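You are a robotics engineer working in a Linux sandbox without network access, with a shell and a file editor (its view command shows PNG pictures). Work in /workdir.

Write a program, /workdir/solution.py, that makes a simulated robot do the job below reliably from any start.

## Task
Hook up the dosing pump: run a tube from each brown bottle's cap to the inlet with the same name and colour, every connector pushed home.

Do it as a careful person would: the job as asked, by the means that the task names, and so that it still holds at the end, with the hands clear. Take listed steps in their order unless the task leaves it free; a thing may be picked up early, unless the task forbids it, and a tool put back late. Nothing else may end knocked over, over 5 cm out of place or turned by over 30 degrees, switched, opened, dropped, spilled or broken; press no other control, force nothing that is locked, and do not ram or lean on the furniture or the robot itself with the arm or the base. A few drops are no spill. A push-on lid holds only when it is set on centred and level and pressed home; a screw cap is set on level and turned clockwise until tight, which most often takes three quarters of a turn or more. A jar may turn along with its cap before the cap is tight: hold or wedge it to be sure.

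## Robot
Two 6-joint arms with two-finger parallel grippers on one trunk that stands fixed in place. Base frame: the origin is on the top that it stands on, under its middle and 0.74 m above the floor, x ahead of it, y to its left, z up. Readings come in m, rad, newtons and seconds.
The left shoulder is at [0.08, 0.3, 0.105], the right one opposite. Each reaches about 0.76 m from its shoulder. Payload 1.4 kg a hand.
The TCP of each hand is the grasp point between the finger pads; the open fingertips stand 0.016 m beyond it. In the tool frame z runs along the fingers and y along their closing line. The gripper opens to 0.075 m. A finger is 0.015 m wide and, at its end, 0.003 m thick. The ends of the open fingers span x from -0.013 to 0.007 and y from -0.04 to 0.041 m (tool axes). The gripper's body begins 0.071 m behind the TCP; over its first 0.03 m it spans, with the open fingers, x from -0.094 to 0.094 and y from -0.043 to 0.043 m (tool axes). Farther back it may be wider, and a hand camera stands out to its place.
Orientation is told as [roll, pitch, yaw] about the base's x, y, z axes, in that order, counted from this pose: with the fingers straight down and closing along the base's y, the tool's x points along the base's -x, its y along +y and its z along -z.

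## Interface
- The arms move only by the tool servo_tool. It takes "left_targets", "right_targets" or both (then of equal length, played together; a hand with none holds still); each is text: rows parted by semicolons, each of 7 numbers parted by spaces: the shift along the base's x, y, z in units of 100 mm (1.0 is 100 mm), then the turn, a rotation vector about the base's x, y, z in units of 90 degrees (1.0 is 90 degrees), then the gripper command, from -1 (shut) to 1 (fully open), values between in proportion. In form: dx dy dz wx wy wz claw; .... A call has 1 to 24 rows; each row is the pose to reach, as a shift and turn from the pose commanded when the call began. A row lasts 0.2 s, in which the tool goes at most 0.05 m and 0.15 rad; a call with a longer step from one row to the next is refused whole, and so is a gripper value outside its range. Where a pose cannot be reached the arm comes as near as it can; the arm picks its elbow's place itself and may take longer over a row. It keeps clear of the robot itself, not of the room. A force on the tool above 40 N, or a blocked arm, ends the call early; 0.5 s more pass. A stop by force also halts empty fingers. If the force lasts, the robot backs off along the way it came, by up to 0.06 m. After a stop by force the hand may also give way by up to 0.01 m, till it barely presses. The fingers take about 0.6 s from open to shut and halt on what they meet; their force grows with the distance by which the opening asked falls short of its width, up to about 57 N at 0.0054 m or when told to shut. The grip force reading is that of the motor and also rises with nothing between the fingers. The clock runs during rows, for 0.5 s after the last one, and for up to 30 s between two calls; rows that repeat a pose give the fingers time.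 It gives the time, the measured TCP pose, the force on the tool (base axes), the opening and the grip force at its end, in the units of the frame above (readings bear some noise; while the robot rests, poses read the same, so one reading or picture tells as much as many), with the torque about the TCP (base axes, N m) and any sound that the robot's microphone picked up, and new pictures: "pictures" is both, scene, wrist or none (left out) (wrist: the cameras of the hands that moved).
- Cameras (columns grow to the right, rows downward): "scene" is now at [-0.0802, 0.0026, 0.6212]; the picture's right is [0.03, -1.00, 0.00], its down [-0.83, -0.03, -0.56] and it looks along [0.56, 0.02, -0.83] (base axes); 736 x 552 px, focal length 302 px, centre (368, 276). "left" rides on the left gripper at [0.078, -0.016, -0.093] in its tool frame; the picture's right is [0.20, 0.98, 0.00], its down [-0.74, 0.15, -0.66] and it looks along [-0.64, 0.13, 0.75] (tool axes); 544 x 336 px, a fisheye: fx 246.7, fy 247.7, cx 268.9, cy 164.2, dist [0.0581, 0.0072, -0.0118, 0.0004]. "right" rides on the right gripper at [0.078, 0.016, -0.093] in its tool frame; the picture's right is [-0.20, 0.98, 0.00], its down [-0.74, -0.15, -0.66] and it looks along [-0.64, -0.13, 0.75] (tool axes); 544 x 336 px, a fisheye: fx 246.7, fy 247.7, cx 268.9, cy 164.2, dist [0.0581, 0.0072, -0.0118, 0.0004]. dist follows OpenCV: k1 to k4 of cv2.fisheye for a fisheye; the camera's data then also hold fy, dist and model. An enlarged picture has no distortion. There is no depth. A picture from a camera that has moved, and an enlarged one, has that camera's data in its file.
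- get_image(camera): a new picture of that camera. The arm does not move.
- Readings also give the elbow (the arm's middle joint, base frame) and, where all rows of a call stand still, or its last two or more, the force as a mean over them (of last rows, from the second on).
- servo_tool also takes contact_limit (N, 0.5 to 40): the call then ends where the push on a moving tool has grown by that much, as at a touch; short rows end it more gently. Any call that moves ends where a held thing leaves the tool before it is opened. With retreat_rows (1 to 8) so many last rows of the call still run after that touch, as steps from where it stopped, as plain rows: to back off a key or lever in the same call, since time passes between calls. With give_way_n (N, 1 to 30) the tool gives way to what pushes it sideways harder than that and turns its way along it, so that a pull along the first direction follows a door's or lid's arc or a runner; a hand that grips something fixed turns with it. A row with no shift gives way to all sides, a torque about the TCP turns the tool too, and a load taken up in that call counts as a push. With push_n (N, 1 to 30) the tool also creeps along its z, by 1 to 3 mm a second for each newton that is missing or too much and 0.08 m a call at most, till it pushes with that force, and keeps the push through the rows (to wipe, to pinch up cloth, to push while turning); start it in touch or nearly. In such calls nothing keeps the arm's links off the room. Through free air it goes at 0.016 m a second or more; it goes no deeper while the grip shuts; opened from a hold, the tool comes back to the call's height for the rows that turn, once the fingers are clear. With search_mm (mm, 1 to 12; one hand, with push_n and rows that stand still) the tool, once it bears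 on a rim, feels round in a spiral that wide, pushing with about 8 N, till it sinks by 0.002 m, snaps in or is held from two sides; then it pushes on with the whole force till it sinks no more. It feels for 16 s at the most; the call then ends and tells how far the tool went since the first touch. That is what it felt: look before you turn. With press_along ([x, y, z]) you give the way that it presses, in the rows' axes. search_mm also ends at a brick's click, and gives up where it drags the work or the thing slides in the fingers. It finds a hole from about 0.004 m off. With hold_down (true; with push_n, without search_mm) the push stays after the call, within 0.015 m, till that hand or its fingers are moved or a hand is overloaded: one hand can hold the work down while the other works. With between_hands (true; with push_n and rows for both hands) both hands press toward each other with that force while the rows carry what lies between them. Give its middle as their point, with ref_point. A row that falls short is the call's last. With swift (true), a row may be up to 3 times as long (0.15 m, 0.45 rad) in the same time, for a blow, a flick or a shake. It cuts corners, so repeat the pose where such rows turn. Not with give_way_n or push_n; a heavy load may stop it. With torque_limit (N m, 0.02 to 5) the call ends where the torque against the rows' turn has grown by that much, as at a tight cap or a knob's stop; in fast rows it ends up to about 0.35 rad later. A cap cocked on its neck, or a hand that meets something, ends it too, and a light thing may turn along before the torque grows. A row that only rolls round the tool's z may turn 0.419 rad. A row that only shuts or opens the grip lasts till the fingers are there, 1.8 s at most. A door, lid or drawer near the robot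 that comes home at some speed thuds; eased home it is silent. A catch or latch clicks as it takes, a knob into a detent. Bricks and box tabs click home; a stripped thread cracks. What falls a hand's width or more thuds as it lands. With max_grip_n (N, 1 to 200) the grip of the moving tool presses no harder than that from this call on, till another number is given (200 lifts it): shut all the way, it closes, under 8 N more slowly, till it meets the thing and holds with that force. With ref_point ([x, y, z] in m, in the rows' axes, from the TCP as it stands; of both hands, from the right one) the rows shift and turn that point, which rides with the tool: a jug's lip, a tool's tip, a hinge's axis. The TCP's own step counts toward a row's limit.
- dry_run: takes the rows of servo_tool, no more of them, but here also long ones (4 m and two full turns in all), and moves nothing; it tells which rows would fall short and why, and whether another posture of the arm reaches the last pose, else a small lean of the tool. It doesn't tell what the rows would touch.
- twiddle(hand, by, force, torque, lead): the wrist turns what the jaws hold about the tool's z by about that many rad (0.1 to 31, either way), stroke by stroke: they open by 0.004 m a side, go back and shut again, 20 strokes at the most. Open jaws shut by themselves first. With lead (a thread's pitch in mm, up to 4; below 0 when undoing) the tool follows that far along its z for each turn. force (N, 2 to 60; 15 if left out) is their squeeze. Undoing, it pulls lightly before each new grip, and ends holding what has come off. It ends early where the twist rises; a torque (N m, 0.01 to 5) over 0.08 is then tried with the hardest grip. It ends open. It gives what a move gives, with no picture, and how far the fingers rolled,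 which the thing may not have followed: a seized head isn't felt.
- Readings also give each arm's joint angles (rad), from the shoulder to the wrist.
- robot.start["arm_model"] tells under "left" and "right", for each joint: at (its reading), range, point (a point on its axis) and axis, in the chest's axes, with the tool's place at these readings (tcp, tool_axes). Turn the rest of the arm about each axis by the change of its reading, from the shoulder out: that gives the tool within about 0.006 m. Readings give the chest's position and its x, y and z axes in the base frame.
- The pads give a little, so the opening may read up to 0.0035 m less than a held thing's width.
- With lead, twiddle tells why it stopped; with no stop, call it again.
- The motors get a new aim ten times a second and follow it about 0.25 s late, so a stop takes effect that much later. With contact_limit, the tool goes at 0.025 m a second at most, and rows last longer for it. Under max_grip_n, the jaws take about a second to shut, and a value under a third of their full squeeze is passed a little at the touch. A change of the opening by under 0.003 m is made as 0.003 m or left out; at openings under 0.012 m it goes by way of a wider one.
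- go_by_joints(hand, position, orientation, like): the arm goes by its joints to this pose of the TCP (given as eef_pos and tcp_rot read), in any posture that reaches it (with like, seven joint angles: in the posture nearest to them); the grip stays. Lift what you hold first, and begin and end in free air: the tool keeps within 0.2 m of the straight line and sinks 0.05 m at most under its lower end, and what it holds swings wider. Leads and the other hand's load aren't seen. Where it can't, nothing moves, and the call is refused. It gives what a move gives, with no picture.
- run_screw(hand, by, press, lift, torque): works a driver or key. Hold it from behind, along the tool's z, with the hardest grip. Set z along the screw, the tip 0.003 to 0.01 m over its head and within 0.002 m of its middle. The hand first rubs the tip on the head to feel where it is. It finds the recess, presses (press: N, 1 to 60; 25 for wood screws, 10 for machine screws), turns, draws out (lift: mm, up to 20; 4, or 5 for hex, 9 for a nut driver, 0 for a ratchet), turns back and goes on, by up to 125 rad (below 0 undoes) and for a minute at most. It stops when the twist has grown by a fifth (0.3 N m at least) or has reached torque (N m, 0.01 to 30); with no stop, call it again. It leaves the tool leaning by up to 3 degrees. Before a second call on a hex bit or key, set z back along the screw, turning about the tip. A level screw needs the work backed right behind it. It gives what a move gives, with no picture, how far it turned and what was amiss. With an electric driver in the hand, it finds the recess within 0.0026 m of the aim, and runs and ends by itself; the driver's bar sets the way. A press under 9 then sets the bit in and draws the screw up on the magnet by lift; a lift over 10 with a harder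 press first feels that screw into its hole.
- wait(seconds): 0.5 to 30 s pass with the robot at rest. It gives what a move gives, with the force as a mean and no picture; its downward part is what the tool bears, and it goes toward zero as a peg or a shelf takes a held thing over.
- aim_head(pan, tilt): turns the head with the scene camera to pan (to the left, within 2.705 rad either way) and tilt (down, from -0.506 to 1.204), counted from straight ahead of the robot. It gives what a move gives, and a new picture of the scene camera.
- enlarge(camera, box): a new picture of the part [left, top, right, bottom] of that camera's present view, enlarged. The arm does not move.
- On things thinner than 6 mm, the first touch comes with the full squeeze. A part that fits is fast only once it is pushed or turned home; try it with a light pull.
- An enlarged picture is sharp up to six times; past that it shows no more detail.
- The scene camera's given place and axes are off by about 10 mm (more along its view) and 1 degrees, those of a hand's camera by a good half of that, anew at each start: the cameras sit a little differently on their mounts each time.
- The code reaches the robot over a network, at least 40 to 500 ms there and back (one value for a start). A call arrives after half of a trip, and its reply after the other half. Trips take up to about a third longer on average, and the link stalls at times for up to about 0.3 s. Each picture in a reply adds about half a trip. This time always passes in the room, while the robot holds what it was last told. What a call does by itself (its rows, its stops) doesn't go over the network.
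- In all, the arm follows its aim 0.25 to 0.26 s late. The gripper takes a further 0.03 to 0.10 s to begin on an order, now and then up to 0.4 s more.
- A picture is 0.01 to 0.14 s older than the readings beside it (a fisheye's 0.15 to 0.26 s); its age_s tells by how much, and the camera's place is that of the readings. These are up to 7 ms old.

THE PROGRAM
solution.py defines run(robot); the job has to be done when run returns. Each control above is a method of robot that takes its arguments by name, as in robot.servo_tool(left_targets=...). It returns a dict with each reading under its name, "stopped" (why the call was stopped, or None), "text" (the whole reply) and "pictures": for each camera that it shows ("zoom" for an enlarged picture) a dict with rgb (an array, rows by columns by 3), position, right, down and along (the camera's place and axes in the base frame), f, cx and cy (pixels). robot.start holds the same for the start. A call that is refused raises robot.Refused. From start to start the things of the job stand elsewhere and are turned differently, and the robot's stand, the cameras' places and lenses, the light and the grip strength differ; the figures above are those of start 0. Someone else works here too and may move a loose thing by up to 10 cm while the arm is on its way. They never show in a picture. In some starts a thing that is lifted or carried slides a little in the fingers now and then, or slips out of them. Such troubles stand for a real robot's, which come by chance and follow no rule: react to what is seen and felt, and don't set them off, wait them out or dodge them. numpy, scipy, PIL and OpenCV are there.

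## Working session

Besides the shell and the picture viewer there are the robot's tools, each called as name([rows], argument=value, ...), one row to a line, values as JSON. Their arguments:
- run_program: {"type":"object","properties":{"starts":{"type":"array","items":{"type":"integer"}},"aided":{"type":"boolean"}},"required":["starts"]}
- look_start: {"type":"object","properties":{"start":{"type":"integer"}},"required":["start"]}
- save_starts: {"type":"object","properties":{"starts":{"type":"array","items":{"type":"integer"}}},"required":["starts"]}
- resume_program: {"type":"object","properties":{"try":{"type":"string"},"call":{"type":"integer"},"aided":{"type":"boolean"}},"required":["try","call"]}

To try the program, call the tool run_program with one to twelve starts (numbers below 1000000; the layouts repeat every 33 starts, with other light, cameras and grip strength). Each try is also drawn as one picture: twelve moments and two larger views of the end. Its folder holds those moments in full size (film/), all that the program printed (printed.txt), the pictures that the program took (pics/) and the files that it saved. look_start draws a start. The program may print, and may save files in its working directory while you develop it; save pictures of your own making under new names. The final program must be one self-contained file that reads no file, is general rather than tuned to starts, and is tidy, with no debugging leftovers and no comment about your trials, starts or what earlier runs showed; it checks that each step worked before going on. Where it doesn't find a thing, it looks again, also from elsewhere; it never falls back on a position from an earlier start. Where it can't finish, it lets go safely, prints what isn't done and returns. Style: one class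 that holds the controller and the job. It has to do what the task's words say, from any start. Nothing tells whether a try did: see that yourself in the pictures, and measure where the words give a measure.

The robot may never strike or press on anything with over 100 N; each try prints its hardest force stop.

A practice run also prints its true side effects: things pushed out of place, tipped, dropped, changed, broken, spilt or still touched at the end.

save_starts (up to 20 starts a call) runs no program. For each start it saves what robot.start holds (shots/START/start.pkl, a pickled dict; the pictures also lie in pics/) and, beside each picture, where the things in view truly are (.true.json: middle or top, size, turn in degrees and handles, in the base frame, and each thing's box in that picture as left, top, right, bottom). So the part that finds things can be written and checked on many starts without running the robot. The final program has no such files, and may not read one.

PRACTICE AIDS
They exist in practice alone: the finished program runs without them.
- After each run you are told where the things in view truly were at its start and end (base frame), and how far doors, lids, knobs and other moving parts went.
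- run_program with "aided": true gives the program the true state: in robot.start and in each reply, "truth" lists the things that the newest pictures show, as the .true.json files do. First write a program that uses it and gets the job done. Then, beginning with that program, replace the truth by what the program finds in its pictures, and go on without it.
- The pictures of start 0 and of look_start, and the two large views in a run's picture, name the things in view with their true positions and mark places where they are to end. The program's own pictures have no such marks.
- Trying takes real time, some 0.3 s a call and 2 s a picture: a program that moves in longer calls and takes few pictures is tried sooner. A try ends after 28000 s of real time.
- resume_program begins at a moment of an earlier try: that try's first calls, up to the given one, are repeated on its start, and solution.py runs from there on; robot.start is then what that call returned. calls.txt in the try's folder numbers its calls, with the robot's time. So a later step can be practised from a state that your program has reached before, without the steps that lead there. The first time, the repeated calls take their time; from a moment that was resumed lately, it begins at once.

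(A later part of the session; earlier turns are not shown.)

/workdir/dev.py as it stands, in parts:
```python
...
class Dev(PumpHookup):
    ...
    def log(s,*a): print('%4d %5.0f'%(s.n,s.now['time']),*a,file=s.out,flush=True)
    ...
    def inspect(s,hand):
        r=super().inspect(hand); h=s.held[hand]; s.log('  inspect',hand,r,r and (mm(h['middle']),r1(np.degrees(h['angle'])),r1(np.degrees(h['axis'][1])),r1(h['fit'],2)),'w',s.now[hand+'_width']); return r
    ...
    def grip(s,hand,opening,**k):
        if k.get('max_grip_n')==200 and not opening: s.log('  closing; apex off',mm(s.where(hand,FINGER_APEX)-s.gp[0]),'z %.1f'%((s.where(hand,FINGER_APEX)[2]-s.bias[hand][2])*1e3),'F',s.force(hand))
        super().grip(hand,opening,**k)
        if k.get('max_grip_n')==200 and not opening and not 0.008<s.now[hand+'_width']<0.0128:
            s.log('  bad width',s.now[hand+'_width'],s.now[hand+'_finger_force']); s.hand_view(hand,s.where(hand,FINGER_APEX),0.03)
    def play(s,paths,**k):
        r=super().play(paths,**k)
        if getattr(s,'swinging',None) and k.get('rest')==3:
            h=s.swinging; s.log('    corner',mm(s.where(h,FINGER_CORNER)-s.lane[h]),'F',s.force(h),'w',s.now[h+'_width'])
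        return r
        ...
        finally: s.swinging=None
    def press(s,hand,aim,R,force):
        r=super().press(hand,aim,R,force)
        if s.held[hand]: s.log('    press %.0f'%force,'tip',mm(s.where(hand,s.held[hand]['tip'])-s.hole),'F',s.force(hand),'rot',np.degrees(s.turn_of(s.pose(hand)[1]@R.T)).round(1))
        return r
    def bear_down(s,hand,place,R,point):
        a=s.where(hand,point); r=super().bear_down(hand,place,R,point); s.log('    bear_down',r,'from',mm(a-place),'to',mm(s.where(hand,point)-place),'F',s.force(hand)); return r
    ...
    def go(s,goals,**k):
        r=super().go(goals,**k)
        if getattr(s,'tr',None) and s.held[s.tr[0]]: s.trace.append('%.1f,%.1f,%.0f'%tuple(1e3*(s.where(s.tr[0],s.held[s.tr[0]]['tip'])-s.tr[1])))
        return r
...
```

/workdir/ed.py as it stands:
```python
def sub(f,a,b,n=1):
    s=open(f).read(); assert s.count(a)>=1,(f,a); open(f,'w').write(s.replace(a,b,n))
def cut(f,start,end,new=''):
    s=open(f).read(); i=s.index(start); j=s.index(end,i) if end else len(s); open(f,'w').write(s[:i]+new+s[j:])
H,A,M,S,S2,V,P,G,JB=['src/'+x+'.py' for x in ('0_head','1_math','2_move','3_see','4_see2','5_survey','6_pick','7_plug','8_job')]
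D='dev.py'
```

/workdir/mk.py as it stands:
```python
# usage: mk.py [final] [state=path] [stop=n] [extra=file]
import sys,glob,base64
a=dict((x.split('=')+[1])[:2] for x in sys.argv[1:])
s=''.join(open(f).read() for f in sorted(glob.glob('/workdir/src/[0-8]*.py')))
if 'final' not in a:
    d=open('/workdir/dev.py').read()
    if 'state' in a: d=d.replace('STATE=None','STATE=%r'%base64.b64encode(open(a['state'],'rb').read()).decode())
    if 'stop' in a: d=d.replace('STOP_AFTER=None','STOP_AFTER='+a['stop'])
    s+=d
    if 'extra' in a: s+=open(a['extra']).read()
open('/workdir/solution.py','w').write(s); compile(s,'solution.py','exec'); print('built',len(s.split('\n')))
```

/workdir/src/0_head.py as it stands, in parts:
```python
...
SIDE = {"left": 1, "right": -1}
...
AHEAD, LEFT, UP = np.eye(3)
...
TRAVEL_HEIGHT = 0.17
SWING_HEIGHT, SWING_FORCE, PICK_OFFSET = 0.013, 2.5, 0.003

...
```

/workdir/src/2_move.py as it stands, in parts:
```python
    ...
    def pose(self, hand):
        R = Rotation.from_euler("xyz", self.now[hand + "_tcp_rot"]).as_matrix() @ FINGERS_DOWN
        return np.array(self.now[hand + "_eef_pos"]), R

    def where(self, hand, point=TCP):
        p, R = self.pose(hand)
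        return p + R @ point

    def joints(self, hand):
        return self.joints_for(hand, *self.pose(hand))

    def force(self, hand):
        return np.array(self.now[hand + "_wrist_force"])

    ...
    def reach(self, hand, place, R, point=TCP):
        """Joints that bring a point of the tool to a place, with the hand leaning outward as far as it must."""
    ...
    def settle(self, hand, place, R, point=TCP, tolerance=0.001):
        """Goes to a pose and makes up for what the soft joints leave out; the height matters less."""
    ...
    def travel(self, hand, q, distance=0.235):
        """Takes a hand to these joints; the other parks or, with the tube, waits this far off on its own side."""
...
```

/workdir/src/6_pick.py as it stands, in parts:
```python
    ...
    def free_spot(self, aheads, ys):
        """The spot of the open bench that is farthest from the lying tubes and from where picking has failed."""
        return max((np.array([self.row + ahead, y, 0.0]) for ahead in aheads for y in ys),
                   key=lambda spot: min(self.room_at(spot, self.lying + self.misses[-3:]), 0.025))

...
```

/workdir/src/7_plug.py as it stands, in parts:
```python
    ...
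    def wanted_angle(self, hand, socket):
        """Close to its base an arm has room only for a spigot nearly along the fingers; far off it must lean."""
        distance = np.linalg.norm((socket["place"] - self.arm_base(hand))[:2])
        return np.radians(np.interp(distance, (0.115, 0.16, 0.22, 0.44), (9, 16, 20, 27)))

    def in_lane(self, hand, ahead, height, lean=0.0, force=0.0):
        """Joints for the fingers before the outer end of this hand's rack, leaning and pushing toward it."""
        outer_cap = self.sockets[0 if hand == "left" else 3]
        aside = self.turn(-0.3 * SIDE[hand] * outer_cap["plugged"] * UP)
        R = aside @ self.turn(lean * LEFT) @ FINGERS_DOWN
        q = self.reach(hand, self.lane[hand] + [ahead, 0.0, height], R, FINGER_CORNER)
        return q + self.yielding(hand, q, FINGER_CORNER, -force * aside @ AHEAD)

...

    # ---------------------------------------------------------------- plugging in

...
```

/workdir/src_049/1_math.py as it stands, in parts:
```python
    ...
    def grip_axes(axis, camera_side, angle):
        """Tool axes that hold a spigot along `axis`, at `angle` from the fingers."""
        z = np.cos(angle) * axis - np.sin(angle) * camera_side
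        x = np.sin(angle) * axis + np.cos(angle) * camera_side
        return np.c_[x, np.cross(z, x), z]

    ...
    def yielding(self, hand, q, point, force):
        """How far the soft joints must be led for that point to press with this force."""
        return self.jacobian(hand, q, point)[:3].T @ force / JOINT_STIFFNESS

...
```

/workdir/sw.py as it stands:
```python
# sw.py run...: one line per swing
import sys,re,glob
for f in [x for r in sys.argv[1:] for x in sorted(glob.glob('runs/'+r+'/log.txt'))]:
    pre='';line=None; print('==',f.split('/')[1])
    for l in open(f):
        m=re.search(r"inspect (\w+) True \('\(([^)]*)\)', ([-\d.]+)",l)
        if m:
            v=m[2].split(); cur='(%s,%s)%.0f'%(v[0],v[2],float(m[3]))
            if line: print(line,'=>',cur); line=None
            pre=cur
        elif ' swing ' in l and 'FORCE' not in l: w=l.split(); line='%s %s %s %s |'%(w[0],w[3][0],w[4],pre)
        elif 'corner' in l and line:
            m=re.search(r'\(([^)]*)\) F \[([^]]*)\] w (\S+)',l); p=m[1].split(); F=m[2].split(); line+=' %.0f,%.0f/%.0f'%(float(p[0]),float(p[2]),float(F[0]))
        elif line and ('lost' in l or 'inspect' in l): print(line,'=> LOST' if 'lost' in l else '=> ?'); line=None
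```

run_program(starts=[1,2,3,4,9,11,14,18,19,22], aided=true)

```text
start 1: the program ran to its end; ended at 1928 s after 1239 calls; force stops 1, the hardest at 40 N; side effects: feed tube a is still touched; feed tube b is still touched; picture: runs/051_start1/film.png
truly, at the start (base frame, m): feed tube middle [0.395, 0.08, 0.003]; tube connector middle [0.391, -0.167, 0.006], turned -1.0 degrees; tube connector middle [0.401, 0.327, 0.006], turned 179.0 degrees; feed tube middle [0.34, 0.017, 0.004]; tube connector middle [0.344, -0.229, 0.006], turned -1.0 degrees; tube connector middle [0.305, 0.26, 0.006], turned -165.0 degrees; feed tube middle [0.337, 0.082, 0.003]; tube connector middle [0.305, -0.163, 0.006], turned -7.0 degrees; tube connector middle [0.373, 0.325, 0.006], turned 169.0 degrees; feed tube middle [0.272, -0.016, 0.003]; tube connector middle [0.293, -0.262, 0.006], turned 5.0 degrees; tube connector middle [0.25, 0.23, 0.006], turned -175.0 degrees; catch bottle middle [0.3, -0.383, 0.046], turned 90.0 degrees; catch bottle middle [0.3, -0.467, 0.046], turned 90.0 degrees; marine feed bottle middle [0.175, 0.295, 0.055], turned 90.0 degrees; violet feed bottle middle [0.175, 0.215, 0.055], turned 90.0 degrees
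truly, at the end (base frame, m): feed tube middle [0.344, 0.053, 0.127]; tube connector middle [0.343, -0.151, 0.157], turned 14.0 degrees; tube connector middle [0.347, 0.266, 0.158], turned -125.0 degrees; feed tube middle [0.242, -0.057, 0.117]; tube connector middle [0.175, -0.195, 0.113], turned -114.0 degrees; tube connector middle [0.16, 0.074, 0.086], turned -47.0 degrees; feed tube middle [0.252, 0.12, 0.114]; tube connector middle [0.168, 0.025, 0.086], turned -89.0 degrees; tube connector middle [0.175, 0.215, 0.113], turned -22.0 degrees; feed tube middle [0.254, -0.064, 0.105]; tube connector middle [0.175, -0.115, 0.113], turned -61.0 degrees; tube connector middle [0.175, -0.024, 0.086], turned -55.0 degrees; amber feed bottle middle [0.175, -0.115, 0.055], turned 90.0 degrees; citrus feed bottle middle [0.175, -0.195, 0.055], turned 90.0 degrees; marine feed bottle middle [0.175, 0.295, 0.055], turned 90.0 degrees; violet feed bottle middle [0.175, 0.215, 0.055], turned 90.0 degrees
the left hand has lost its connector
stopped early

start 2: the program ran to its end; ended at 1911 s after 1181 calls; force stops 0; side effects: feed tube a is still touched; feed tube b is still touched; feed tube is still touched; picture: runs/051_start2/film.png
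truly, at the start (base frame, m): feed tube middle [0.362, -0.036, 0.003]; tube connector middle [0.355, -0.283, 0.006], turned -2.0 degrees; tube connector middle [0.37, 0.211, 0.006], turned 178.0 degrees; feed tube middle [0.339, 0.018, 0.003]; tube connector middle [0.339, -0.229, 0.006], turned 0.0 degrees; tube connector middle [0.34, 0.266, 0.006], turned 179.0 degrees; feed tube middle [0.278, -0.022, 0.004]; tube connector middle [0.26, -0.268, 0.006], turned -7.0 degrees; tube connector middle [0.306, 0.223, 0.006], turned 169.0 degrees; feed tube middle [0.299, 0.087, 0.003]; tube connector middle [0.338, 0.33, 0.006], turned 175.0 degrees; catch bottle middle [0.3, -0.383, 0.046], turned 90.0 degrees; catch bottle middle [0.3, -0.467, 0.046], turned 90.0 degrees; marine feed bottle middle [0.175, 0.295, 0.055], turned 90.0 degrees; black divider middle [0.395, 0.525, 0.03], turned 90.0 degrees; violet feed bottle middle [0.175, 0.215, 0.055], turned 90.0 degrees
truly, at the end (base frame, m): feed tube middle [0.408, 0.237, 0.151]; tube connector middle [0.314, 0.322, 0.063], turned -160.0 degrees; tube connector middle [0.361, 0.09, 0.15], turned 103.0 degrees; feed tube middle [0.249, -0.044, 0.153]; tube connector middle [0.175, -0.195, 0.113], turned -62.0 degrees; tube connector middle [0.182, 0.078, 0.086], turned -41.0 degrees; feed tube middle [0.26, -0.06, 0.138]; tube connector middle [0.176, -0.115, 0.113], turned -82.0 degrees; tube connector middle [0.172, -0.021, 0.086], turned -18.0 degrees; feed tube middle [0.261, 0.112, 0.126]; tube connector middle [0.177, 0.028, 0.086], turned -81.0 degrees; tube connector middle [0.175, 0.215, 0.113], turned -71.0 degrees; marine feed bottle middle [0.175, 0.295, 0.055], turned 90.0 degrees; violet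 feed bottle middle [0.175, 0.215, 0.055], turned 90.0 degrees; yellow divider middle [0.305, 0.525, 0.03], turned 90.0 degrees; yellow divider middle [0.335, 0.525, 0.03], turned 90.0 degrees
the left hand has lost its connector
stopped early

start 3: the program ran to its end; ended at 1910 s after 1045 calls; force stops 0; side effects: feed tube a is still touched; feed tube b is still touched; picture: runs/051_start3/film.png
truly, at the start (base frame, m): feed tube middle [0.397, -0.013, 0.003]; tube connector middle [0.377, -0.26, 0.006], turned -5.0 degrees; tube connector middle [0.418, 0.233, 0.006], turned 175.0 degrees; feed tube middle [0.311, -0.062, 0.003]; tube connector middle [0.286, -0.306, 0.006], turned -3.0 degrees; tube connector middle [0.346, 0.181, 0.006], turned 178.0 degrees; feed tube middle [0.329, 0.083, 0.004]; tube connector middle [0.326, -0.164, 0.006], turned -3.0 degrees; tube connector middle [0.33, 0.329, 0.006], turned 177.0 degrees; feed tube middle [0.256, 0.092, 0.003]; tube connector middle [0.26, -0.155, 0.006], turned 1.0 degrees; tube connector middle [0.25, 0.339, 0.006], turned -179.0 degrees; catch bottle middle [0.3, -0.383, 0.046], turned 90.0 degrees; catch bottle middle [0.3, -0.467, 0.046], turned 90.0 degrees; marine feed bottle middle [0.175, 0.295, 0.055], turned 90.0 degrees; violet feed bottle middle [0.175, 0.215, 0.055], turned 90.0 degrees
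truly, at the end (base frame, m): feed tube middle [0.397, -0.013, 0.003]; tube connector middle [0.418, 0.233, 0.006], turned 175.0 degrees; feed tube middle [0.401, 0.242, 0.085]; tube connector middle [0.359, 0.084, 0.143], turned 9.0 degrees; tube connector middle [0.299, 0.329, 0.07], turned -78.0 degrees; feed tube middle [0.371, 0.187, 0.003]; tube connector middle [0.35, -0.054, 0.006], turned -14.0 degrees; tube connector middle [0.313, 0.421, 0.006], turned -152.0 degrees; feed tube middle [0.263, 0.092, 0.003]; tube connector middle [0.26, -0.155, 0.006], turned 1.0 degrees; tube connector middle [0.296, 0.334, 0.006], turned 164.0 degrees; marine feed bottle middle [0.175, 0.295, 0.055], turned 90.0 degrees; violet feed bottle middle [0.175, 0.215, 0.055], turned 90.0 degrees; yellow divider middle [0.305, 0.525, 0.03], turned 90.0 degrees; scent card middle [0.275, 0.525, 0.033], turned 90.0 degrees; yellow divider middle [0.335, 0.525, 0.03], turned 90.0 degrees
stopped early

start 4: the program ran to its end; ended at 1917 s after 1094 calls; force stops 0; side effects: none; picture: runs/051_start4/film.png
truly, at the start (base frame, m): feed tube middle [0.398, 0.08, 0.003]; tube connector middle [0.378, -0.166, 0.006], turned -5.0 degrees; tube connector middle [0.417, 0.326, 0.006], turned 176.0 degrees; feed tube middle [0.293, -0.065, 0.005]; tube connector middle [0.223, -0.297, 0.006], turned -11.0 degrees; tube connector middle [0.436, 0.126, 0.006], turned 123.0 degrees; feed tube middle [0.325, 0.087, 0.003]; tube connector middle [0.313, -0.16, 0.006], turned -3.0 degrees; tube connector middle [0.336, 0.334, 0.006], turned 177.0 degrees; feed tube middle [0.265, -0.014, 0.003]; tube connector middle [0.291, -0.256, 0.006], turned -4.0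 degrees; tube connector middle [0.243, 0.229, 0.006], turned 177.0 degrees; catch bottle middle [0.3, -0.383, 0.046], turned 90.0 degrees; catch bottle middle [0.3, -0.467, 0.046], turned 90.0 degrees; marine feed bottle middle [0.175, 0.295, 0.055], turned 90.0 degrees; black divider middle [0.395, 0.525, 0.03], turned 90.0 degrees
truly, at the end (base frame, m): feed tube middle [0.244, 0.213, 0.151]; tube connector middle [0.141, 0.121, 0.086], turned -57.0 degrees; tube connector middle [0.175, 0.295, 0.113], turned -59.0 degrees; feed tube middle [0.242, 0.115, 0.134]; tube connector middle [0.135, 0.021, 0.086], turned -68.0 degrees; tube connector middle [0.175, 0.215, 0.113], turned -88.0 degrees; feed tube middle [0.221, -0.063, 0.174]; tube connector middle [0.175, -0.195, 0.113], turned -68.0 degrees; tube connector middle [0.138, 0.071, 0.086], turned -67.0 degrees; feed tube middle [0.237, -0.054, 0.123]; tube connector middle [0.175, -0.116, 0.113], turned -68.0 degrees; tube connector middle [0.132, -0.028, 0.086], turned -58.0 degrees; scent card middle [0.275, 0.525, 0.033], turned 90.0 degrees; yellow divider middle [0.305, 0.525, 0.03], turned 90.0 degrees; yellow divider middle [0.335, 0.525, 0.03], turned 90.0 degrees; black divider middle [0.365, 0.525, 0.03], turned 90.0 degrees
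all tubes are hooked up

start 9: the program ran to its end; ended at 1901 s after 1042 calls; force stops 0; side effects: feed tube a is still touched; feed tube b is still touched; feed tube b does not stay where it was left; picture: runs/051_start9/film.png
truly, at the start (base frame, m): feed tube middle [0.383, 0.066, 0.003]; tube connector middle [0.385, -0.181, 0.006], turned 0.0 degrees; tube connector middle [0.381, 0.313, 0.006], turned -180.0 degrees; feed tube middle [0.36, -0.019, 0.003]; tube connector middle [0.36, -0.266, 0.006], turned 0.0 degrees; tube connector middle [0.362, 0.228, 0.006], turned 180.0 degrees; feed tube middle [0.293, -0.059, 0.003]; tube connector middle [0.29, -0.305, 0.006], turned -1.0 degrees; tube connector middle [0.295, 0.189, 0.006], turned 179.0 degrees; feed tube middle [0.248, 0.086, 0.003]; tube connector middle [0.231, -0.161, 0.006], turned -4.0 degrees; tube connector middle [0.264, 0.332, 0.006], turned 176.0 degrees; catch bottle middle [0.3, -0.383, 0.046], turned 90.0 degrees; catch bottle middle [0.3, -0.467, 0.046], turned 90.0 degrees; marine feed bottle middle [0.175, 0.295, 0.055], turned 90.0 degrees; violet feed bottle middle [0.175, 0.215, 0.055], turned 90.0 degrees
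truly, at the end (base frame, m): feed tube middle [0.383, 0.066, 0.003]; tube connector middle [0.381, 0.313, 0.006], turned -179.0 degrees; feed tube middle [0.36, -0.019, 0.003]; tube connector middle [0.362, 0.228, 0.006], turned 180.0 degrees; feed tube middle [0.291, -0.059, 0.003]; tube connector middle [0.293, 0.188, 0.006], turned 176.0 degrees; feed tube middle [0.4, 0.227, 0.079]; tube connector middle [0.356, 0.076, 0.14], turned 9.0 degrees; tube connector middle [0.304, 0.329, 0.07], turned -73.0 degrees; marine feed bottle middle [0.175, 0.295, 0.055], turned 90.0 degrees; violet feed bottle middle [0.175, 0.215, 0.055], turned 90.0 degrees; yellow divider middle [0.305, 0.525, 0.03], turned 90.0 degrees; scent card middle [0.275, 0.525, 0.033], turned 90.0 degrees; yellow divider middle [0.335, 0.525, 0.03], turned 90.0 degrees; dosing pump middle [0.185, 0.05, 0.039], turned 85.0 degrees; divider rack middle [0.335, 0.525, 0.011], turned 90.0 degrees
stopped early

start 11: the program ran to its end; ended at 1957 s after 984 calls; force stops 0; side effects: feed tube a is still touched; feed tube b is still touched; picture: runs/051_start11/film.png
truly, at the start (base frame, m): feed tube middle [0.402, 0.0, 0.003]; tube connector middle [0.389, -0.247, 0.006], turned -3.0 degrees; tube connector middle [0.416, 0.246, 0.006], turned 177.0 degrees; feed tube middle [0.281, -0.074, 0.003]; tube connector middle [0.276, -0.321, 0.006], turned -1.0 degrees; tube connector middle [0.288, 0.173, 0.006], turned 179.0 degrees; feed tube middle [0.334, 0.079, 0.003]; tube connector middle [0.313, -0.167, 0.006], turned -5.0 degrees; tube connector middle [0.353, 0.325, 0.006], turned 175.0 degrees; feed tube middle [0.24, 0.048, 0.003]; tube connector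 middle [0.248, -0.199, 0.006], turned 2.0 degrees; tube connector middle [0.232, 0.295, 0.006], turned -178.0 degrees; catch bottle middle [0.3, -0.383, 0.046], turned 90.0 degrees; catch bottle middle [0.3, -0.467, 0.046], turned 90.0 degrees; marine feed bottle middle [0.175, 0.295, 0.055], turned 90.0 degrees; thumb nut middle [0.185, -0.385, 0.033], turned 90.0 degrees
truly, at the end (base frame, m): feed tube middle [0.407, -0.001, 0.003]; tube connector middle [0.389, -0.248, 0.006], turned -4.0 degrees; tube connector middle [0.415, 0.245, 0.006], turned 180.0 degrees; feed tube middle [0.28, -0.074, 0.003]; tube connector middle [0.276, -0.321, 0.006], turned -1.0 degrees; tube connector middle [0.283, 0.173, 0.006], turned 179.0 degrees; feed tube middle [0.342, 0.076, 0.003]; tube connector middle [0.312, -0.168, 0.006], turned -5.0 degrees; tube connector middle [0.352, 0.323, 0.006], turned 180.0 degrees; feed tube middle [0.344, 0.055, 0.11]; tube connector middle [0.354, -0.157, 0.147], turned 2.0 degrees; tube connector middle [0.345, 0.264, 0.159], turned -164.0 degrees; marine feed bottle middle [0.175, 0.295, 0.055], turned 90.0 degrees; amber feed bottle middle [0.175, -0.115, 0.055], turned 90.0 degrees; violet feed bottle middle [0.175, 0.215, 0.055], turned 90.0 degrees; citrus feed bottle middle [0.175, -0.195, 0.055], turned 90.0 degrees
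stopped early

start 14: the program ran to its end; ended at 1856 s after 1067 calls; force stops 0; side effects: none; picture: runs/051_start14/film.png
truly, at the start (base frame, m): feed tube middle [0.38, -0.023, 0.003]; tube connector middle [0.39, -0.269, 0.006], turned 2.0 degrees; tube connector middle [0.371, 0.224, 0.006], turned -178.0 degrees; feed tube middle [0.274, 0.007, 0.004]; tube connector middle [0.366, -0.218, 0.006], turned 32.0 degrees; tube connector middle [0.235, 0.249, 0.006], turned 179.0 degrees; feed tube middle [0.292, 0.009, 0.004]; tube connector middle [0.273, -0.232, 0.006], turned -17.0 degrees; tube connector middle [0.309, 0.251, 0.006], turned 164.0 degrees; feed tube middle [0.303, 0.084, 0.003]; tube connector middle [0.242, -0.155, 0.006], turned -10.0 degrees; tube connector middle [0.355, 0.326, 0.006], turned 169.0 degrees; catch bottle middle [0.3, -0.383, 0.046], turned 90.0 degrees; catch bottle middle [0.3, -0.467, 0.046], turned 90.0 degrees; marine feed bottle middle [0.175, 0.295, 0.055], turned 90.0 degrees; violet feed bottle middle [0.175, 0.215, 0.055], turned 90.0 degrees
truly, at the end (base frame, m): feed tube middle [0.381, -0.023, 0.003]; tube connector middle [0.39, -0.27, 0.006], turned 2.0 degrees; tube connector middle [0.371, 0.223, 0.006], turned -178.0 degrees; feed tube middle [0.306, 0.013, 0.004]; tube connector middle [0.37, -0.225, 0.006], turned 19.0 degrees; tube connector middle [0.237, 0.248, 0.006], turned -157.0 degrees; feed tube middle [0.314, 0.116, 0.006]; tube connector middle [0.327, -0.126, 0.008], turned -7.0 degrees; tube connector middle [0.266, 0.357, 0.007], turned -159.0 degrees; feed tube middle [0.303, 0.084, 0.003]; tube connector middle [0.241, -0.155, 0.006], turned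 -13.0 degrees; tube connector middle [0.354, 0.326, 0.006], turned 170.0 degrees; scent card middle [0.275, 0.525, 0.033], turned 90.0 degrees; yellow divider middle [0.305, 0.525, 0.03], turned 90.0 degrees; catch bottle middle [0.3, -0.467, 0.046], turned 90.0 degrees; yellow divider middle [0.335, 0.525, 0.03], turned 90.0 degrees
giving up: a tube could not be hooked up
not done: 4 of the four tubes are not hooked up

start 18: the program ran to its end; ended at 1807 s after 1063 calls; force stops 0; side effects: none; picture: runs/051_start18/film.png
truly, at the start (base frame, m): feed tube middle [0.404, 0.072, 0.003]; tube connector middle [0.418, -0.175, 0.006], turned 3.0 degrees; tube connector middle [0.391, 0.319, 0.006], turned -178.0 degrees; feed tube middle [0.377, -0.021, 0.003]; tube connector middle [0.334, -0.263, 0.006], turned -8.0 degrees; tube connector middle [0.466, 0.206, -0.004], turned 151.0 degrees; feed tube middle [0.28, 0.095, 0.003]; tube connector middle [0.273, -0.151, 0.006], turned -5.0 degrees; tube connector middle [0.279, 0.342, 0.006], turned 177.0 degrees; feed tube middle [0.261, -0.039, 0.003]; tube connector middle [0.251, -0.282, 0.006], turned -14.0 degrees; tube connector middle [0.26, 0.205, 0.006], turned 173.0 degrees; catch bottle middle [0.3, -0.383, 0.046], turned 90.0 degrees; catch bottle middle [0.3, -0.467, 0.046], turned 90.0 degrees; marine feed bottle middle [0.175, 0.295, 0.055], turned 90.0 degrees; thumb nut middle [0.185, -0.385, 0.033], turned 90.0 degrees
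truly, at the end (base frame, m): feed tube middle [0.404, 0.072, 0.003]; tube connector middle [0.418, -0.174, 0.006], turned 3.0 degrees; tube connector middle [0.391, 0.319, 0.006], turned -178.0 degrees; feed tube middle [0.378, -0.022, 0.003]; tube connector middle [0.334, -0.263, 0.006], turned -9.0 degrees; tube connector middle [0.465, 0.207, -0.004], turned 153.0 degrees; feed tube middle [0.281, 0.089, 0.003]; tube connector middle [0.26, -0.157, 0.006], turned -5.0 degrees; tube connector middle [0.301, 0.334, 0.006], turned 171.0 degrees; feed tube middle [0.305, 0.08, 0.005]; tube connector middle [0.315, -0.164, 0.008], turned 0.0 degrees; tube connector middle [0.32, 0.323, 0.008], turned 179.0 degrees; scent card middle [0.275, 0.525, 0.033], turned 90.0 degrees; yellow divider middle [0.305, 0.525, 0.03], turned 90.0 degrees; catch bottle middle [0.3, -0.467, 0.046], turned 90.0 degrees; yellow divider middle [0.335, 0.525, 0.03], turned 90.0 degrees
giving up: a tube could not be hooked up
not done: 4 of the four tubes are not hooked up

start 19: the program ran to its end; ended at 430 s after 291 calls; force stops 0; side effects: feed tube a is still touched; feed tube b is still touched; feed tube is still touched; picture: runs/051_start19/film.png
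truly, at the start (base frame, m): feed tube middle [0.441, -0.03, 0.003]; tube connector middle [0.463, -0.276, 0.006], turned 5.0 degrees; tube connector middle [0.42, 0.216, 0.006], turned -175.0 degrees; feed tube middle [0.352, -0.061, 0.003]; tube connector middle [0.326, -0.307, 0.006], turned -6.0 degrees; tube connector middle [0.379, 0.184, 0.006], turned 174.0 degrees; feed tube middle [0.392, 0.097, 0.003]; tube connector middle [0.362, -0.148, 0.006], turned -7.0 degrees; tube connector middle [0.421, 0.343, 0.006], turned 173.0 degrees; feed tube middle [0.297, 0.007, 0.003]; tube connector middle [0.287, -0.24, 0.006], turned -2.0 degrees; tube connector middle [0.305, 0.254, 0.006], turned 178.0 degrees; catch bottle middle [0.35, -0.383, 0.046], turned 90.0 degrees; marine feed bottle middle [0.225, 0.295, 0.055], turned 90.0 degrees; catch bottle middle [0.35, -0.467, 0.046], turned 90.0 degrees; violet feed bottle middle [0.225, 0.215, 0.055], turned 90.0 degrees
truly, at the end (base frame, m): feed tube middle [0.441, -0.03, 0.003]; tube connector middle [0.42, 0.216, 0.006], turned -175.0 degrees; feed tube middle [0.306, -0.053, 0.121]; tube connector middle [0.225, -0.115, 0.113], turned -88.0 degrees; tube connector middle [0.223, -0.024, 0.086], turned -47.0 degrees; feed tube middle [0.455, 0.237, 0.217]; tube connector middle [0.427, 0.086, 0.145], turned 18.0 degrees; tube connector middle [0.365, 0.326, 0.15], turned -70.0 degrees; feed tube middle [0.286, 0.001, 0.003]; tube connector middle [0.296, 0.248, 0.006], turned -1.0 degrees; marine feed bottle middle [0.225, 0.295, 0.055], turned 90.0 degrees; violet feed bottle middle [0.225, 0.215, 0.055], turned 90.0 degrees; dosing pump middle [0.224, 0.052, 0.039], turned 95.0 degrees; yellow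 divider middle [0.355, 0.525, 0.03], turned 90.0 degrees; scent card middle [0.325, 0.525, 0.033], turned 90.0 degrees; yellow divider middle [0.385, 0.525, 0.03], turned 90.0 degrees
  r = _umath_linalg.det(a, signature=signature)
CRASH

start 22: the program ran to its end; ended at 1654 s after 898 calls; force stops 0; side effects: none; picture: runs/051_start22/film.png
truly, at the start (base frame, m): feed tube middle [0.413, 0.008, 0.003]; tube connector middle [0.416, -0.239, 0.006], turned 1.0 degrees; tube connector middle [0.411, 0.255, 0.006], turned -179.0 degrees; feed tube middle [0.383, 0.092, 0.003]; tube connector middle [0.403, -0.154, 0.006], turned 5.0 degrees; tube connector middle [0.364, 0.338, 0.006], turned -175.0 degrees; feed tube middle [0.331, 0.031, 0.003]; tube connector middle [0.344, -0.216, 0.006], turned 3.0 degrees; tube connector middle [0.317, 0.278, 0.006], turned -177.0 degrees; feed tube middle [0.267, -0.021, 0.003]; tube connector middle [0.264, -0.268, 0.006], turned -1.0 degrees; tube connector middle [0.269, 0.226, 0.006], turned 179.0 degrees; catch bottle middle [0.3, -0.383, 0.046], turned 90.0 degrees; catch bottle middle [0.3, -0.467, 0.046], turned 90.0 degrees; marine feed bottle middle [0.175, 0.295, 0.055], turned 90.0 degrees; violet feed bottle middle [0.175, 0.215, 0.055], turned 90.0 degrees
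truly, at the end (base frame, m): feed tube middle [0.413, 0.008, 0.003]; tube connector middle [0.416, -0.239, 0.006], turned 1.0 degrees; tube connector middle [0.411, 0.255, 0.006], turned -179.0 degrees; feed tube middle [0.383, 0.092, 0.003]; tube connector middle [0.403, -0.155, 0.006], turned 5.0 degrees; tube connector middle [0.364, 0.338, 0.006], turned -175.0 degrees; feed tube middle [0.33, 0.015, 0.004]; tube connector middle [0.361, -0.228, 0.006], turned 11.0 degrees; tube connector middle [0.333, 0.257, 0.007], turned -174.0 degrees; feed tube middle [0.247, -0.061, 0.132]; tube connector middle [0.175, -0.115, 0.114], turned -75.0 degrees; tube connector middle [0.144, -0.022, 0.086], turned -53.0 degrees; scent card middle [0.275, 0.525, 0.033], turned 90.0 degrees; yellow divider middle [0.305, 0.525, 0.03], turned 90.0 degrees; yellow divider middle [0.335, 0.525, 0.03], turned 90.0 degrees; black divider middle [0.365, 0.525, 0.03], turned 90.0 degrees
giving up: a tube could not be hooked up
not done: 3 of the four tubes are not hooked up
```

```bash
cd /workdir; python3 sw.py 051_start9 | head -12 | cut -c1-170;  python3 sw.py 051_start4 | head -14 | cut -c1-170; python3 sw.py 051_start18 | head -8 | cut -c1-170; grep lane runs/051_start{9,4,18}/log.txt | cut -c1-150; tail -12 runs/051_start19/log.txt | cut -c1-150
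```

```text
== 051_start9
82 l 0.17/h12/F3.5 (1.7,13.3)58 | 17,12/-0 7,14/2 7,14/2 7,17/2 8,20/2 8,20/-0 => (1.4,14.0)58
95 l 0.27/h15/F2.5 (1.4,14.0)58 | 16,14/1 7,16/2 7,16/3 7,18/2 8,22/1 8,22/-0 => (2.1,13.1)58
108 l 0.37/h12/F2.5 (2.1,13.1)58 | 16,12/0 6,13/2 6,13/3 7,18/3 8,20/1 8,22/0 9,21/-1 => (2.0,13.6)60
162 l 0.07/h12/F1.5 (3.3,14.0)59 | 18,11/1 8,20/2 8,20/2 8,20/2 9,20/-1 => (3.2,13.7)60
174 l 0.17/h12/F3.5 (3.2,13.7)60 | 20,12/0 7,13/3 7,14/1 6,17/3 5,21/2 6,20/-1 => (1.8,14.8)42
187 l 0.27/h12/F3.5 (1.8,14.8)42 | 21,10/2 7,8/2 7,8/4 7,15/1 7,20/1 7,20/-1 => (1.1,13.4)58
237 l 0.23/h12/F1.5 (0.8,13.9)58 | 15,12/0 7,18/3 7,18/2 7,21/0 7,22/1 9,21/-1 => (1.2,13.8)58
250 l 0.33/h15/F1.5 (1.2,13.8)58 | 15,14/-1 6,22/2 6,22/2 7,23/1 7,22/1 7,22/2 8,22/-1 => (1.5,12.9)58
264 l 0.43/h12/F2.5 (1.5,12.9)58 | 18,12/0 6,13/3 6,13/2 7,17/2 7,22/1 7,23/0 8,20/-0 => (1.3,13.2)58
315 l 0.09/h15/F3.5 (2.9,14.1)58 | 17,15/1 8,17/3 8,17/3 7,17/2 8,18/-0 => (2.9,13.6)55
327 l 0.19/h15/F2.5 (2.9,13.6)55 | 16,15/0 7,16/3 7,16/4 7,18/2 7,21/1 8,21/0 => (2.4,13.8)52
== 051_start4
84 l 0.02/h12/F3.5 (3.8,15.3)57 | 18,12/1 8,13/4 7,13/4 6,17/2 6,17/1 => (3.5,15.6)49
96 l 0.12/h12/F2.5 (3.5,15.6)49 | 21,13/2 7,11/3 7,11/4 4,16/0 5,16/-1 => (3.8,15.3)32
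108 l 0.22/h12/F2.5 (3.8,15.3)32 | 13,9/0 6,9/3 6,8/4 6,15/1 6,21/1 6,20/-1 => (1.9,15.2)46
198 l -0.02/h15/F3.5 (4.6,15.0)58 | 19,15/-0 8,17/4 8,17/4 8,17/4 9,18/2 => (4.3,15.4)56
210 l 0.08/h15/F2.5 (4.3,15.4)56 | 19,15/0 8,17/5 8,17/3 6,19/2 6,18/-0 => (3.4,15.7)45
222 l 0.18/h12/F3.5 (3.4,15.7)45 | 20,14/2 7,10/4 6,10/4 -0,18/0 -3,21/0 1,20/-1 => (0.2,15.1)18
239 r 0.19/h15/F2.5 (3.0,13.8)59 | 18,15/-0 -5,29/4 -5,28/5 -5,19/4 -6,19/3 -5,19/1 => (-1.2,15.5)15
391 r -0.12/h12/F3.5 (6.3,14.6)61 | 20,12/0 -5,22/5 -5,22/6 -4,22/6 -3,22/4 => (0.9,16.2)14
407 l 0.16/h15/F1.5 (5.0,15.3)58 | 18,15/0 8,26/4 8,26/1 8,22/2 8,21/1 9,21/-0 => ?
458 l 0.26/h12/F3.5 (3.3,15.0)56 | 18,12/0 7,14/4 7,14/3 -2,19/1 -5,23/-1 0,20/-1 => ?
639 l 0.03/h15/F2.5 (5.0,13.8)58 | 18,15/1 8,20/2 8,20/2 8,20/2 8,20/1 => (4.6,14.3)53
651 l 0.13/h12/F1.5 (4.6,14.3)53 | 19,12/1 7,21/2 7,21/2 7,21/2 8,20/0 => (4.0,14.9)47
663 l 0.23/h12/F3.5 (4.0,14.9)47 | 20,13/1 7,12/4 6,12/3 5,16/1 2,22/1 2,20/-0 => (2.1,16.0)24
== 051_start18
82 l 0.30/h12/F2.5 (-0.7,12.6)56 | 14,12/1 5,12/1 5,12/2 6,17/1 7,21/0 8,21/-0 => (-0.7,12.0)55
95 l 0.40/h12/F3.5 (-0.7,12.0)55 | 12,13/1 5,13/4 5,13/3 5,18/1 6,21/1 7,23/0 8,22/-1 => (-2.0,14.1)55
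109 l 0.50/h15/F1.5 (-2.0,14.1)55 | 12,15/1 3,16/2 3,16/2 4,19/0 5,22/0 7,22/0 8,22/0 10,20/-0 => (-1.6,13.8)57
161 l 0.15/h15/F2.5 (1.6,10.8)56 | 17,15/1 7,16/3 7,16/3 7,17/2 7,17/0 => (-0.5,13.8)56
173 l 0.29/h15/F3.5 (-0.5,13.8)56 | 12,15/0 5,16/3 5,16/3 6,18/1 6,21/1 7,21/-0 => (-1.3,14.7)60
186 l 0.39/h15/F2.5 (-1.3,14.7)60 | 15,15/1 3,16/3 3,16/2 4,19/-1 5,21/-0 7,22/1 8,20/-0 => (-2.6,16.4)68
238 l 0.08/h15/F1.5 (2.8,12.1)57 | 17,15/1 4,25/2 4,25/2 4,22/2 6,21/1 => (1.4,13.6)48
runs/051_start9/log.txt:  20    30 lane left (218.8 327.0 -0.4) bias (20.0 2.2 -0.4) lens (6.9 0.6 -7.4)
runs/051_start9/log.txt:  35    58 lane right (217.6 -222.2 0.2) bias (8.5 9.4 0.2) lens (-2.4 -1.2 -0.3)
runs/051_start4/log.txt:  20    32 lane left (220.2 320.6 0.3) bias (-21.9 -7.9 0.3) lens (-1.5 -0.9 -1.1)
runs/051_start4/log.txt:  35    61 lane right (218.9 -223.0 -0.2) bias (-23.0 0.3 -0.2) lens (2.0 1.3 -2.3)
runs/051_start18/log.txt:  20    28 lane left (217.1 334.5 0.6) bias (-11.8 6.2 0.6) lens (3.9 2.5 3.3)
runs/051_start18/log.txt:  35    53 lane right (219.3 -226.6 -0.0) bias (-9.9 -3.5 -0.0) lens (5.9 3.2 5.5)
                                 ~~~~~~~~~~~~^^^^^^^^^^
  File "solution.py", line 103, in turn_of
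    return Rotation.from_matrix(R).as_rotvec()
           ~~~~~~~~~~~~~~~~~~~~^^^
  File "scipy/spatial/transform/_rotation.pyx", line 1159, in scipy.spatial.transform._rotation.Rotation.from_matrix
    u, s, vh = gufunc(a, signature=signature)
               ~~~~~~^^^^^^^^^^^^^^^^^^^^^^^^
    raise LinAlgError("SVD did not converge")
numpy.linalg.LinAlgError: SVD did not converge
```

```bash
cd /workdir && awk '$1>=82 && $1<=108' runs/051_start9/log.txt | cut -c1-170; for s in 1 2 3 4 9 11 14 18 19 22; do python3 sw.py 051_start$s | grep " r " ; done | cut -c1-140 | head -40
```

```text
  82   144   inspect left True ('(1.7 0.0 13.3)', 58.1, 1.7, 0.88) w 0.0105
  82   144 swing left 0.17/h12/F3.5
  87   151     corner (16.9 -0.5 12.1) F [-0.1 -0.2 -0.1] w 0.0112
  88   153    TXT left : row 5 (row 5: the arm would meet the robot's body; short by 0.006 m and 0.017 rad)
  88   153     corner (7.0 -1.2 13.5) F [2.2 0.8 0.1] w 0.0112
  89   155    TXT left : row 1 (row 1: the arm would meet the robot's body; short by 0.007 m and 0.017 rad)
  89   155     corner (6.9 -1.2 13.5) F [2.3 0.2 0.3] w 0.0112
  90   157     corner (7.3 -0.9 16.7) F [ 1.6  0.4 -0.6] w 0.0112
  91   159     corner (7.5 -0.6 20.2) F [2.5 0.  0.3] w 0.0112
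  92   161     corner (8.0 -0.8 19.9) F [-0.4  0.4 -0.4] w 0.0105
  95   164   inspect left True ('(1.4 0.1 14.0)', 58.0, 1.2, 0.89) w 0.0105
  95   164 swing left 0.27/h15/F2.5
 100   171     corner (16.2 -0.5 13.9) F [ 0.7  0.1 -0.3] w 0.0112
 101   173    TXT left : row 4 (row 4: the arm would meet the robot's body; short by 0.005 m and 0.017 rad)
 101   173     corner (6.9 -0.9 16.1) F [ 2.3 -0.4  0.6] w 0.0112
 102   174    TXT left : row 1 (row 1: the arm would meet the robot's body; short by 0.014 m and 0.052 rad)
 102   174     corner (6.9 -1.0 16.0) F [ 2.7 -0.5 -0.1] w 0.0112
 103   176     corner (7.3 -1.3 18.5) F [ 1.7  0.5 -0.1] w 0.0112
 104   179     corner (7.6 -0.6 21.9) F [ 1.1  0.1 -1. ] w 0.0112
 105   180     corner (8.1 -0.6 21.7) F [-0.2 -0.2  0.3] w 0.0105
 108   183   inspect left True ('(2.1 0.1 13.1)', 58.4, 0.5, 0.88) w 0.0105
 108   183 swing left 0.37/h12/F2.5
101 r 0.33/h12/F1.5 (1.2,14.1)58 | 16,12/1 1,23/3 0,23/7 -0,20/4 0,22/4 1,21/5 2,21/3 => (-4.0,14.3)23
279 r -0.03/h15/F1.5 (5.0,14.5)60 | 20,16/2 2,25/3 -0,25/6 -0,24/6 1,22/3 => (1.9,15.7)22
524 r 0.42/h15/F2.5 (2.1,14.8)58 | 17,15/0 0,24/4 -0,24/6 -0,24/3 0,24/3 2,20/6 2,20/5 => (-7.7,14.8)30
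538 r 0.60/h15/F3.5 (-7.7,14.8)30 | 2,15/1 -0,21/5 -0,21/5 -1,23/4 1,22/6 2,20/4 3,21/7 4,21/5 => (-10.1,15.4)31
594 r 0.31/h12/F3.5 (3.6,16.2)58 | 18,11/0 -0,20/7 -0,20/8 -1,23/4 1,22/6 1,22/3 => (-4.8,15.0)28
607 r 0.60/h15/F1.5 (-4.8,15.0)28 | 10,16/1 2,16/4 1,16/6 -1,19/4 0,21/6 1,22/8 2,21/10 3,20/9 => (-11.2,15.6)34
669 r 0.19/h15/F1.5 (4.9,14.7)54 | 19,14/1 2,28/2 -0,27/6 -0,22/5 0,21/4 0,20/3 => (-1.1,15.2)17
821 r -0.09/h12/F2.5 (4.6,15.3)59 | 20,12/0 3,24/6 3,24/7 4,22/7 4,22/4 => (2.4,17.0)31
115 r 0.29/h12/F1.5 (2.1,14.2)60 | 17,12/1 6,25/2 -5,24/4 -5,20/4 -5,22/3 -5,22/3 => ?
282 r 0.05/h12/F2.5 (3.8,14.5)60 | 20,12/-0 -3,26/4 -5,25/5 -5,21/4 -5,21/1 => (0.5,14.8)17
898 r 0.30/h15/F3.5 (4.4,14.2)60 | 19,15/0 -5,28/5 -5,26/6 -6,22/3 -5,23/5 -5,23/4 => (-2.6,15.5)11
1074 r 0.20/h15/F3.5 (0.1,13.9)59 | 16,16/1 -1,25/5 -1,25/6 -2,23/4 -2,20/4 -1,20/3 => (-3.7,15.8)33
1087 r 0.30/h15/F2.5 (-3.7,15.8)33 | 14,17/2 -1,14/6 -1,15/8 -2,20/5 -2,22/5 -2,22/5 => (-5.3,15.3)33
1100 r 0.40/h12/F3.5 (-5.3,15.3)33 | 13,11/2 -1,9/8 -2,12/9 -3,20/6 -3,22/6 -2,22/8 -2,20/6 => (-9.8,15.6)46
1152 r -0.05/h12/F3.5 (3.9,14.2)60 | 17,12/1 -1,23/6 -1,23/6 -1,23/6 0,23/4 => (0.6,15.8)27
239 r 0.19/h15/F2.5 (3.0,13.8)59 | 18,15/-0 -5,29/4 -5,28/5 -5,19/4 -6,19/3 -5,19/1 => (-1.2,15.5)15
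391 r -0.12/h12/F3.5 (6.3,14.6)61 | 20,12/0 -5,22/5 -5,22/6 -4,22/6 -3,22/4 => (0.9,16.2)14
680 r 0.19/h12/F1.5 (4.4,14.3)60 | 20,12/0 7,24/3 -5,25/5 -5,20/3 -6,21/4 -5,20/1 => (-0.8,15.8)13
821 r -0.10/h15/F1.5 (4.6,12.6)59 | 17,15/-0 7,27/4 -3,25/4 -2,25/6 -0,21/5 => (-1.4,15.3)34
833 r 0.08/h12/F3.5 (-1.4,15.3)34 | 12,11/1 -3,11/6 -3,16/7 -4,23/5 -3,23/4 => (-5.4,14.3)43
845 r 0.42/h12/F1.5 (-5.4,14.3)43 | 6,12/1 -2,20/1 -3,19/4 -3,24/4 -3,24/2 -3,22/5 -3,22/2 => (-6.7,15.0)32
902 r -0.03/h15/F1.5 (3.2,13.3)57 | 18,15/1 5,27/3 -3,26/5 -2,25/6 -2,21/3 => (-0.4,15.1)30
98 r 0.15/h12/F1.5 (3.2,13.3)60 | 16,11/1 6,21/3 -3,22/6 -3,21/4 -3,20/2 => (-1.7,15.0)22
260 r -0.04/h12/F1.5 (4.5,13.3)58 | 20,12/1 8,25/4 -3,24/5 -3,24/5 -2,22/3 => (-0.1,14.7)24
242 r 0.22/h15/F2.5 (1.8,17.0)51 | 15,15/0 -8,26/3 -11,26/3 -12,21/2 -13,23/2 -12,22/2 => (-1.7,15.5)6
```

```bash
cd /workdir && cp -r src src_051 && python3 - <<'E'
from ed import *
cut(G,'    def in_lane(','    # ---------------------------------------------------------------- plugging in','''    def swing(self, hand, spot, R, angle):
        """Stands the spigot on the bench and, in a loose grip, rocks the connector over its tip to this angle."""
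        held, out = self.held[hand], SIDE[hand] * LEFT
        self.settle(hand, spot + 0.01 * UP, R, held["tip"], 0.002)
        if not self.bear_down(hand, spot - 0.012 * UP, R, held["tip"]):
            return
        foot, pivot = self.where(hand, held["tip"]), held["tip"] - ROCKER * held["axis"]

        def standing(at, lead):
            axis = R @ [np.sin(at), 0.0, np.cos(at)]
            q = self.reach(hand, foot - ROCKER * axis + lead * out, R, pivot)
            return q + self.yielding(hand, q, pivot, SWING_FORCE * axis)

        q = self.joints(hand)
        aim, lead = standing(held["angle"], 0.0), 0.0
        self.play({hand: [q + self.yielding(hand, q, held["tip"], -self.force(hand)[2] * UP), aim]}, pace=0.3, rest=1)
        self.grip(hand, 0.0, max_grip_n=1)
        for _ in range(8):
            q = standing(angle, lead)
            self.play({hand: [aim, q]}, pace=0.15, rest=2)
            p, now = self.pose(hand)
            x, _, z = now.T @ (foot - p) - pivot
            aim, left = q, np.arctan2(x, z) - angle
            self.rocked(left + angle, np.hypot(x, z))
            if left * np.sign(held["angle"] - angle) < 0.04:
                break
            lead += 0.7 * ROCKER * left
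        self.grip(hand, 0.0, max_grip_n=200)

    def ready_connector(self, hand, socket):
        """Swings the held connector to the angle that its socket needs, or finds it in need of a better grip."""
        held, wanted = self.held[hand], self.wanted_angle(hand, socket)
        spot = self.free_spot((0.19, 0.2, 0.18, 0.21, 0.17), self.middle + SIDE[hand] * np.array([0.13, 0.1, 0.16]))
        spot, R = spot + self.bias[hand], self.grip_axes(-UP, SIDE[hand] * LEFT, ROCKING_TILT)
        self.travel(hand, self.reach(hand, spot + TRAVEL_HEIGHT * UP, R), 0.3)
        for attempt in range(5):
            for height in (0.05, 0.08):
                self.go({hand: [self.reach(hand, spot + height * UP, R)]}, pace=0.6, rest=1)
                sits = self.inspect(hand) and held["middle"][0] > -0.0085 and 0.011 < held["middle"][2] < 0.018
                if sits:
                    break
            held["swung"] = held["proper"] = sits and -0.12 < held["angle"] - wanted < 0.07
            if held["swung"] or not sits or attempt == 4:
                return
            self.swing(hand, spot, R, wanted)

''')
sub(H,'SWING_HEIGHT, SWING_FORCE, PICK_OFFSET = 0.013, 2.5, 0.003','SWING_FORCE, PICK_OFFSET, ROCKER, ROCKING_TILT = 2.0, 0.003, 0.024, 0.7')
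cut(D,'    def play(s,paths','    def press(','''    def rocked(s,a,L):
        h=s.swinging; s.log('    rocked %.0f L %.1f'%(np.degrees(a),L*1e3),'F',s.force(h),'w',s.now[h+'_width'])
        if WATCH:
            k=dict(s.held[h]); s.inspect(h); s.held[h].update(k)
    def swing(s,hand,spot,R,angle):
        s.log('swing',hand,round(np.degrees(angle))); s.swinging=hand
        try: super().swing(hand,spot,R,angle)
        finally: s.swinging=None
''')
sub(D,'STATE=None','WATCH=True\nSTATE=None')
E
python3 mk.py stop=4
```

```text
built 1427
```

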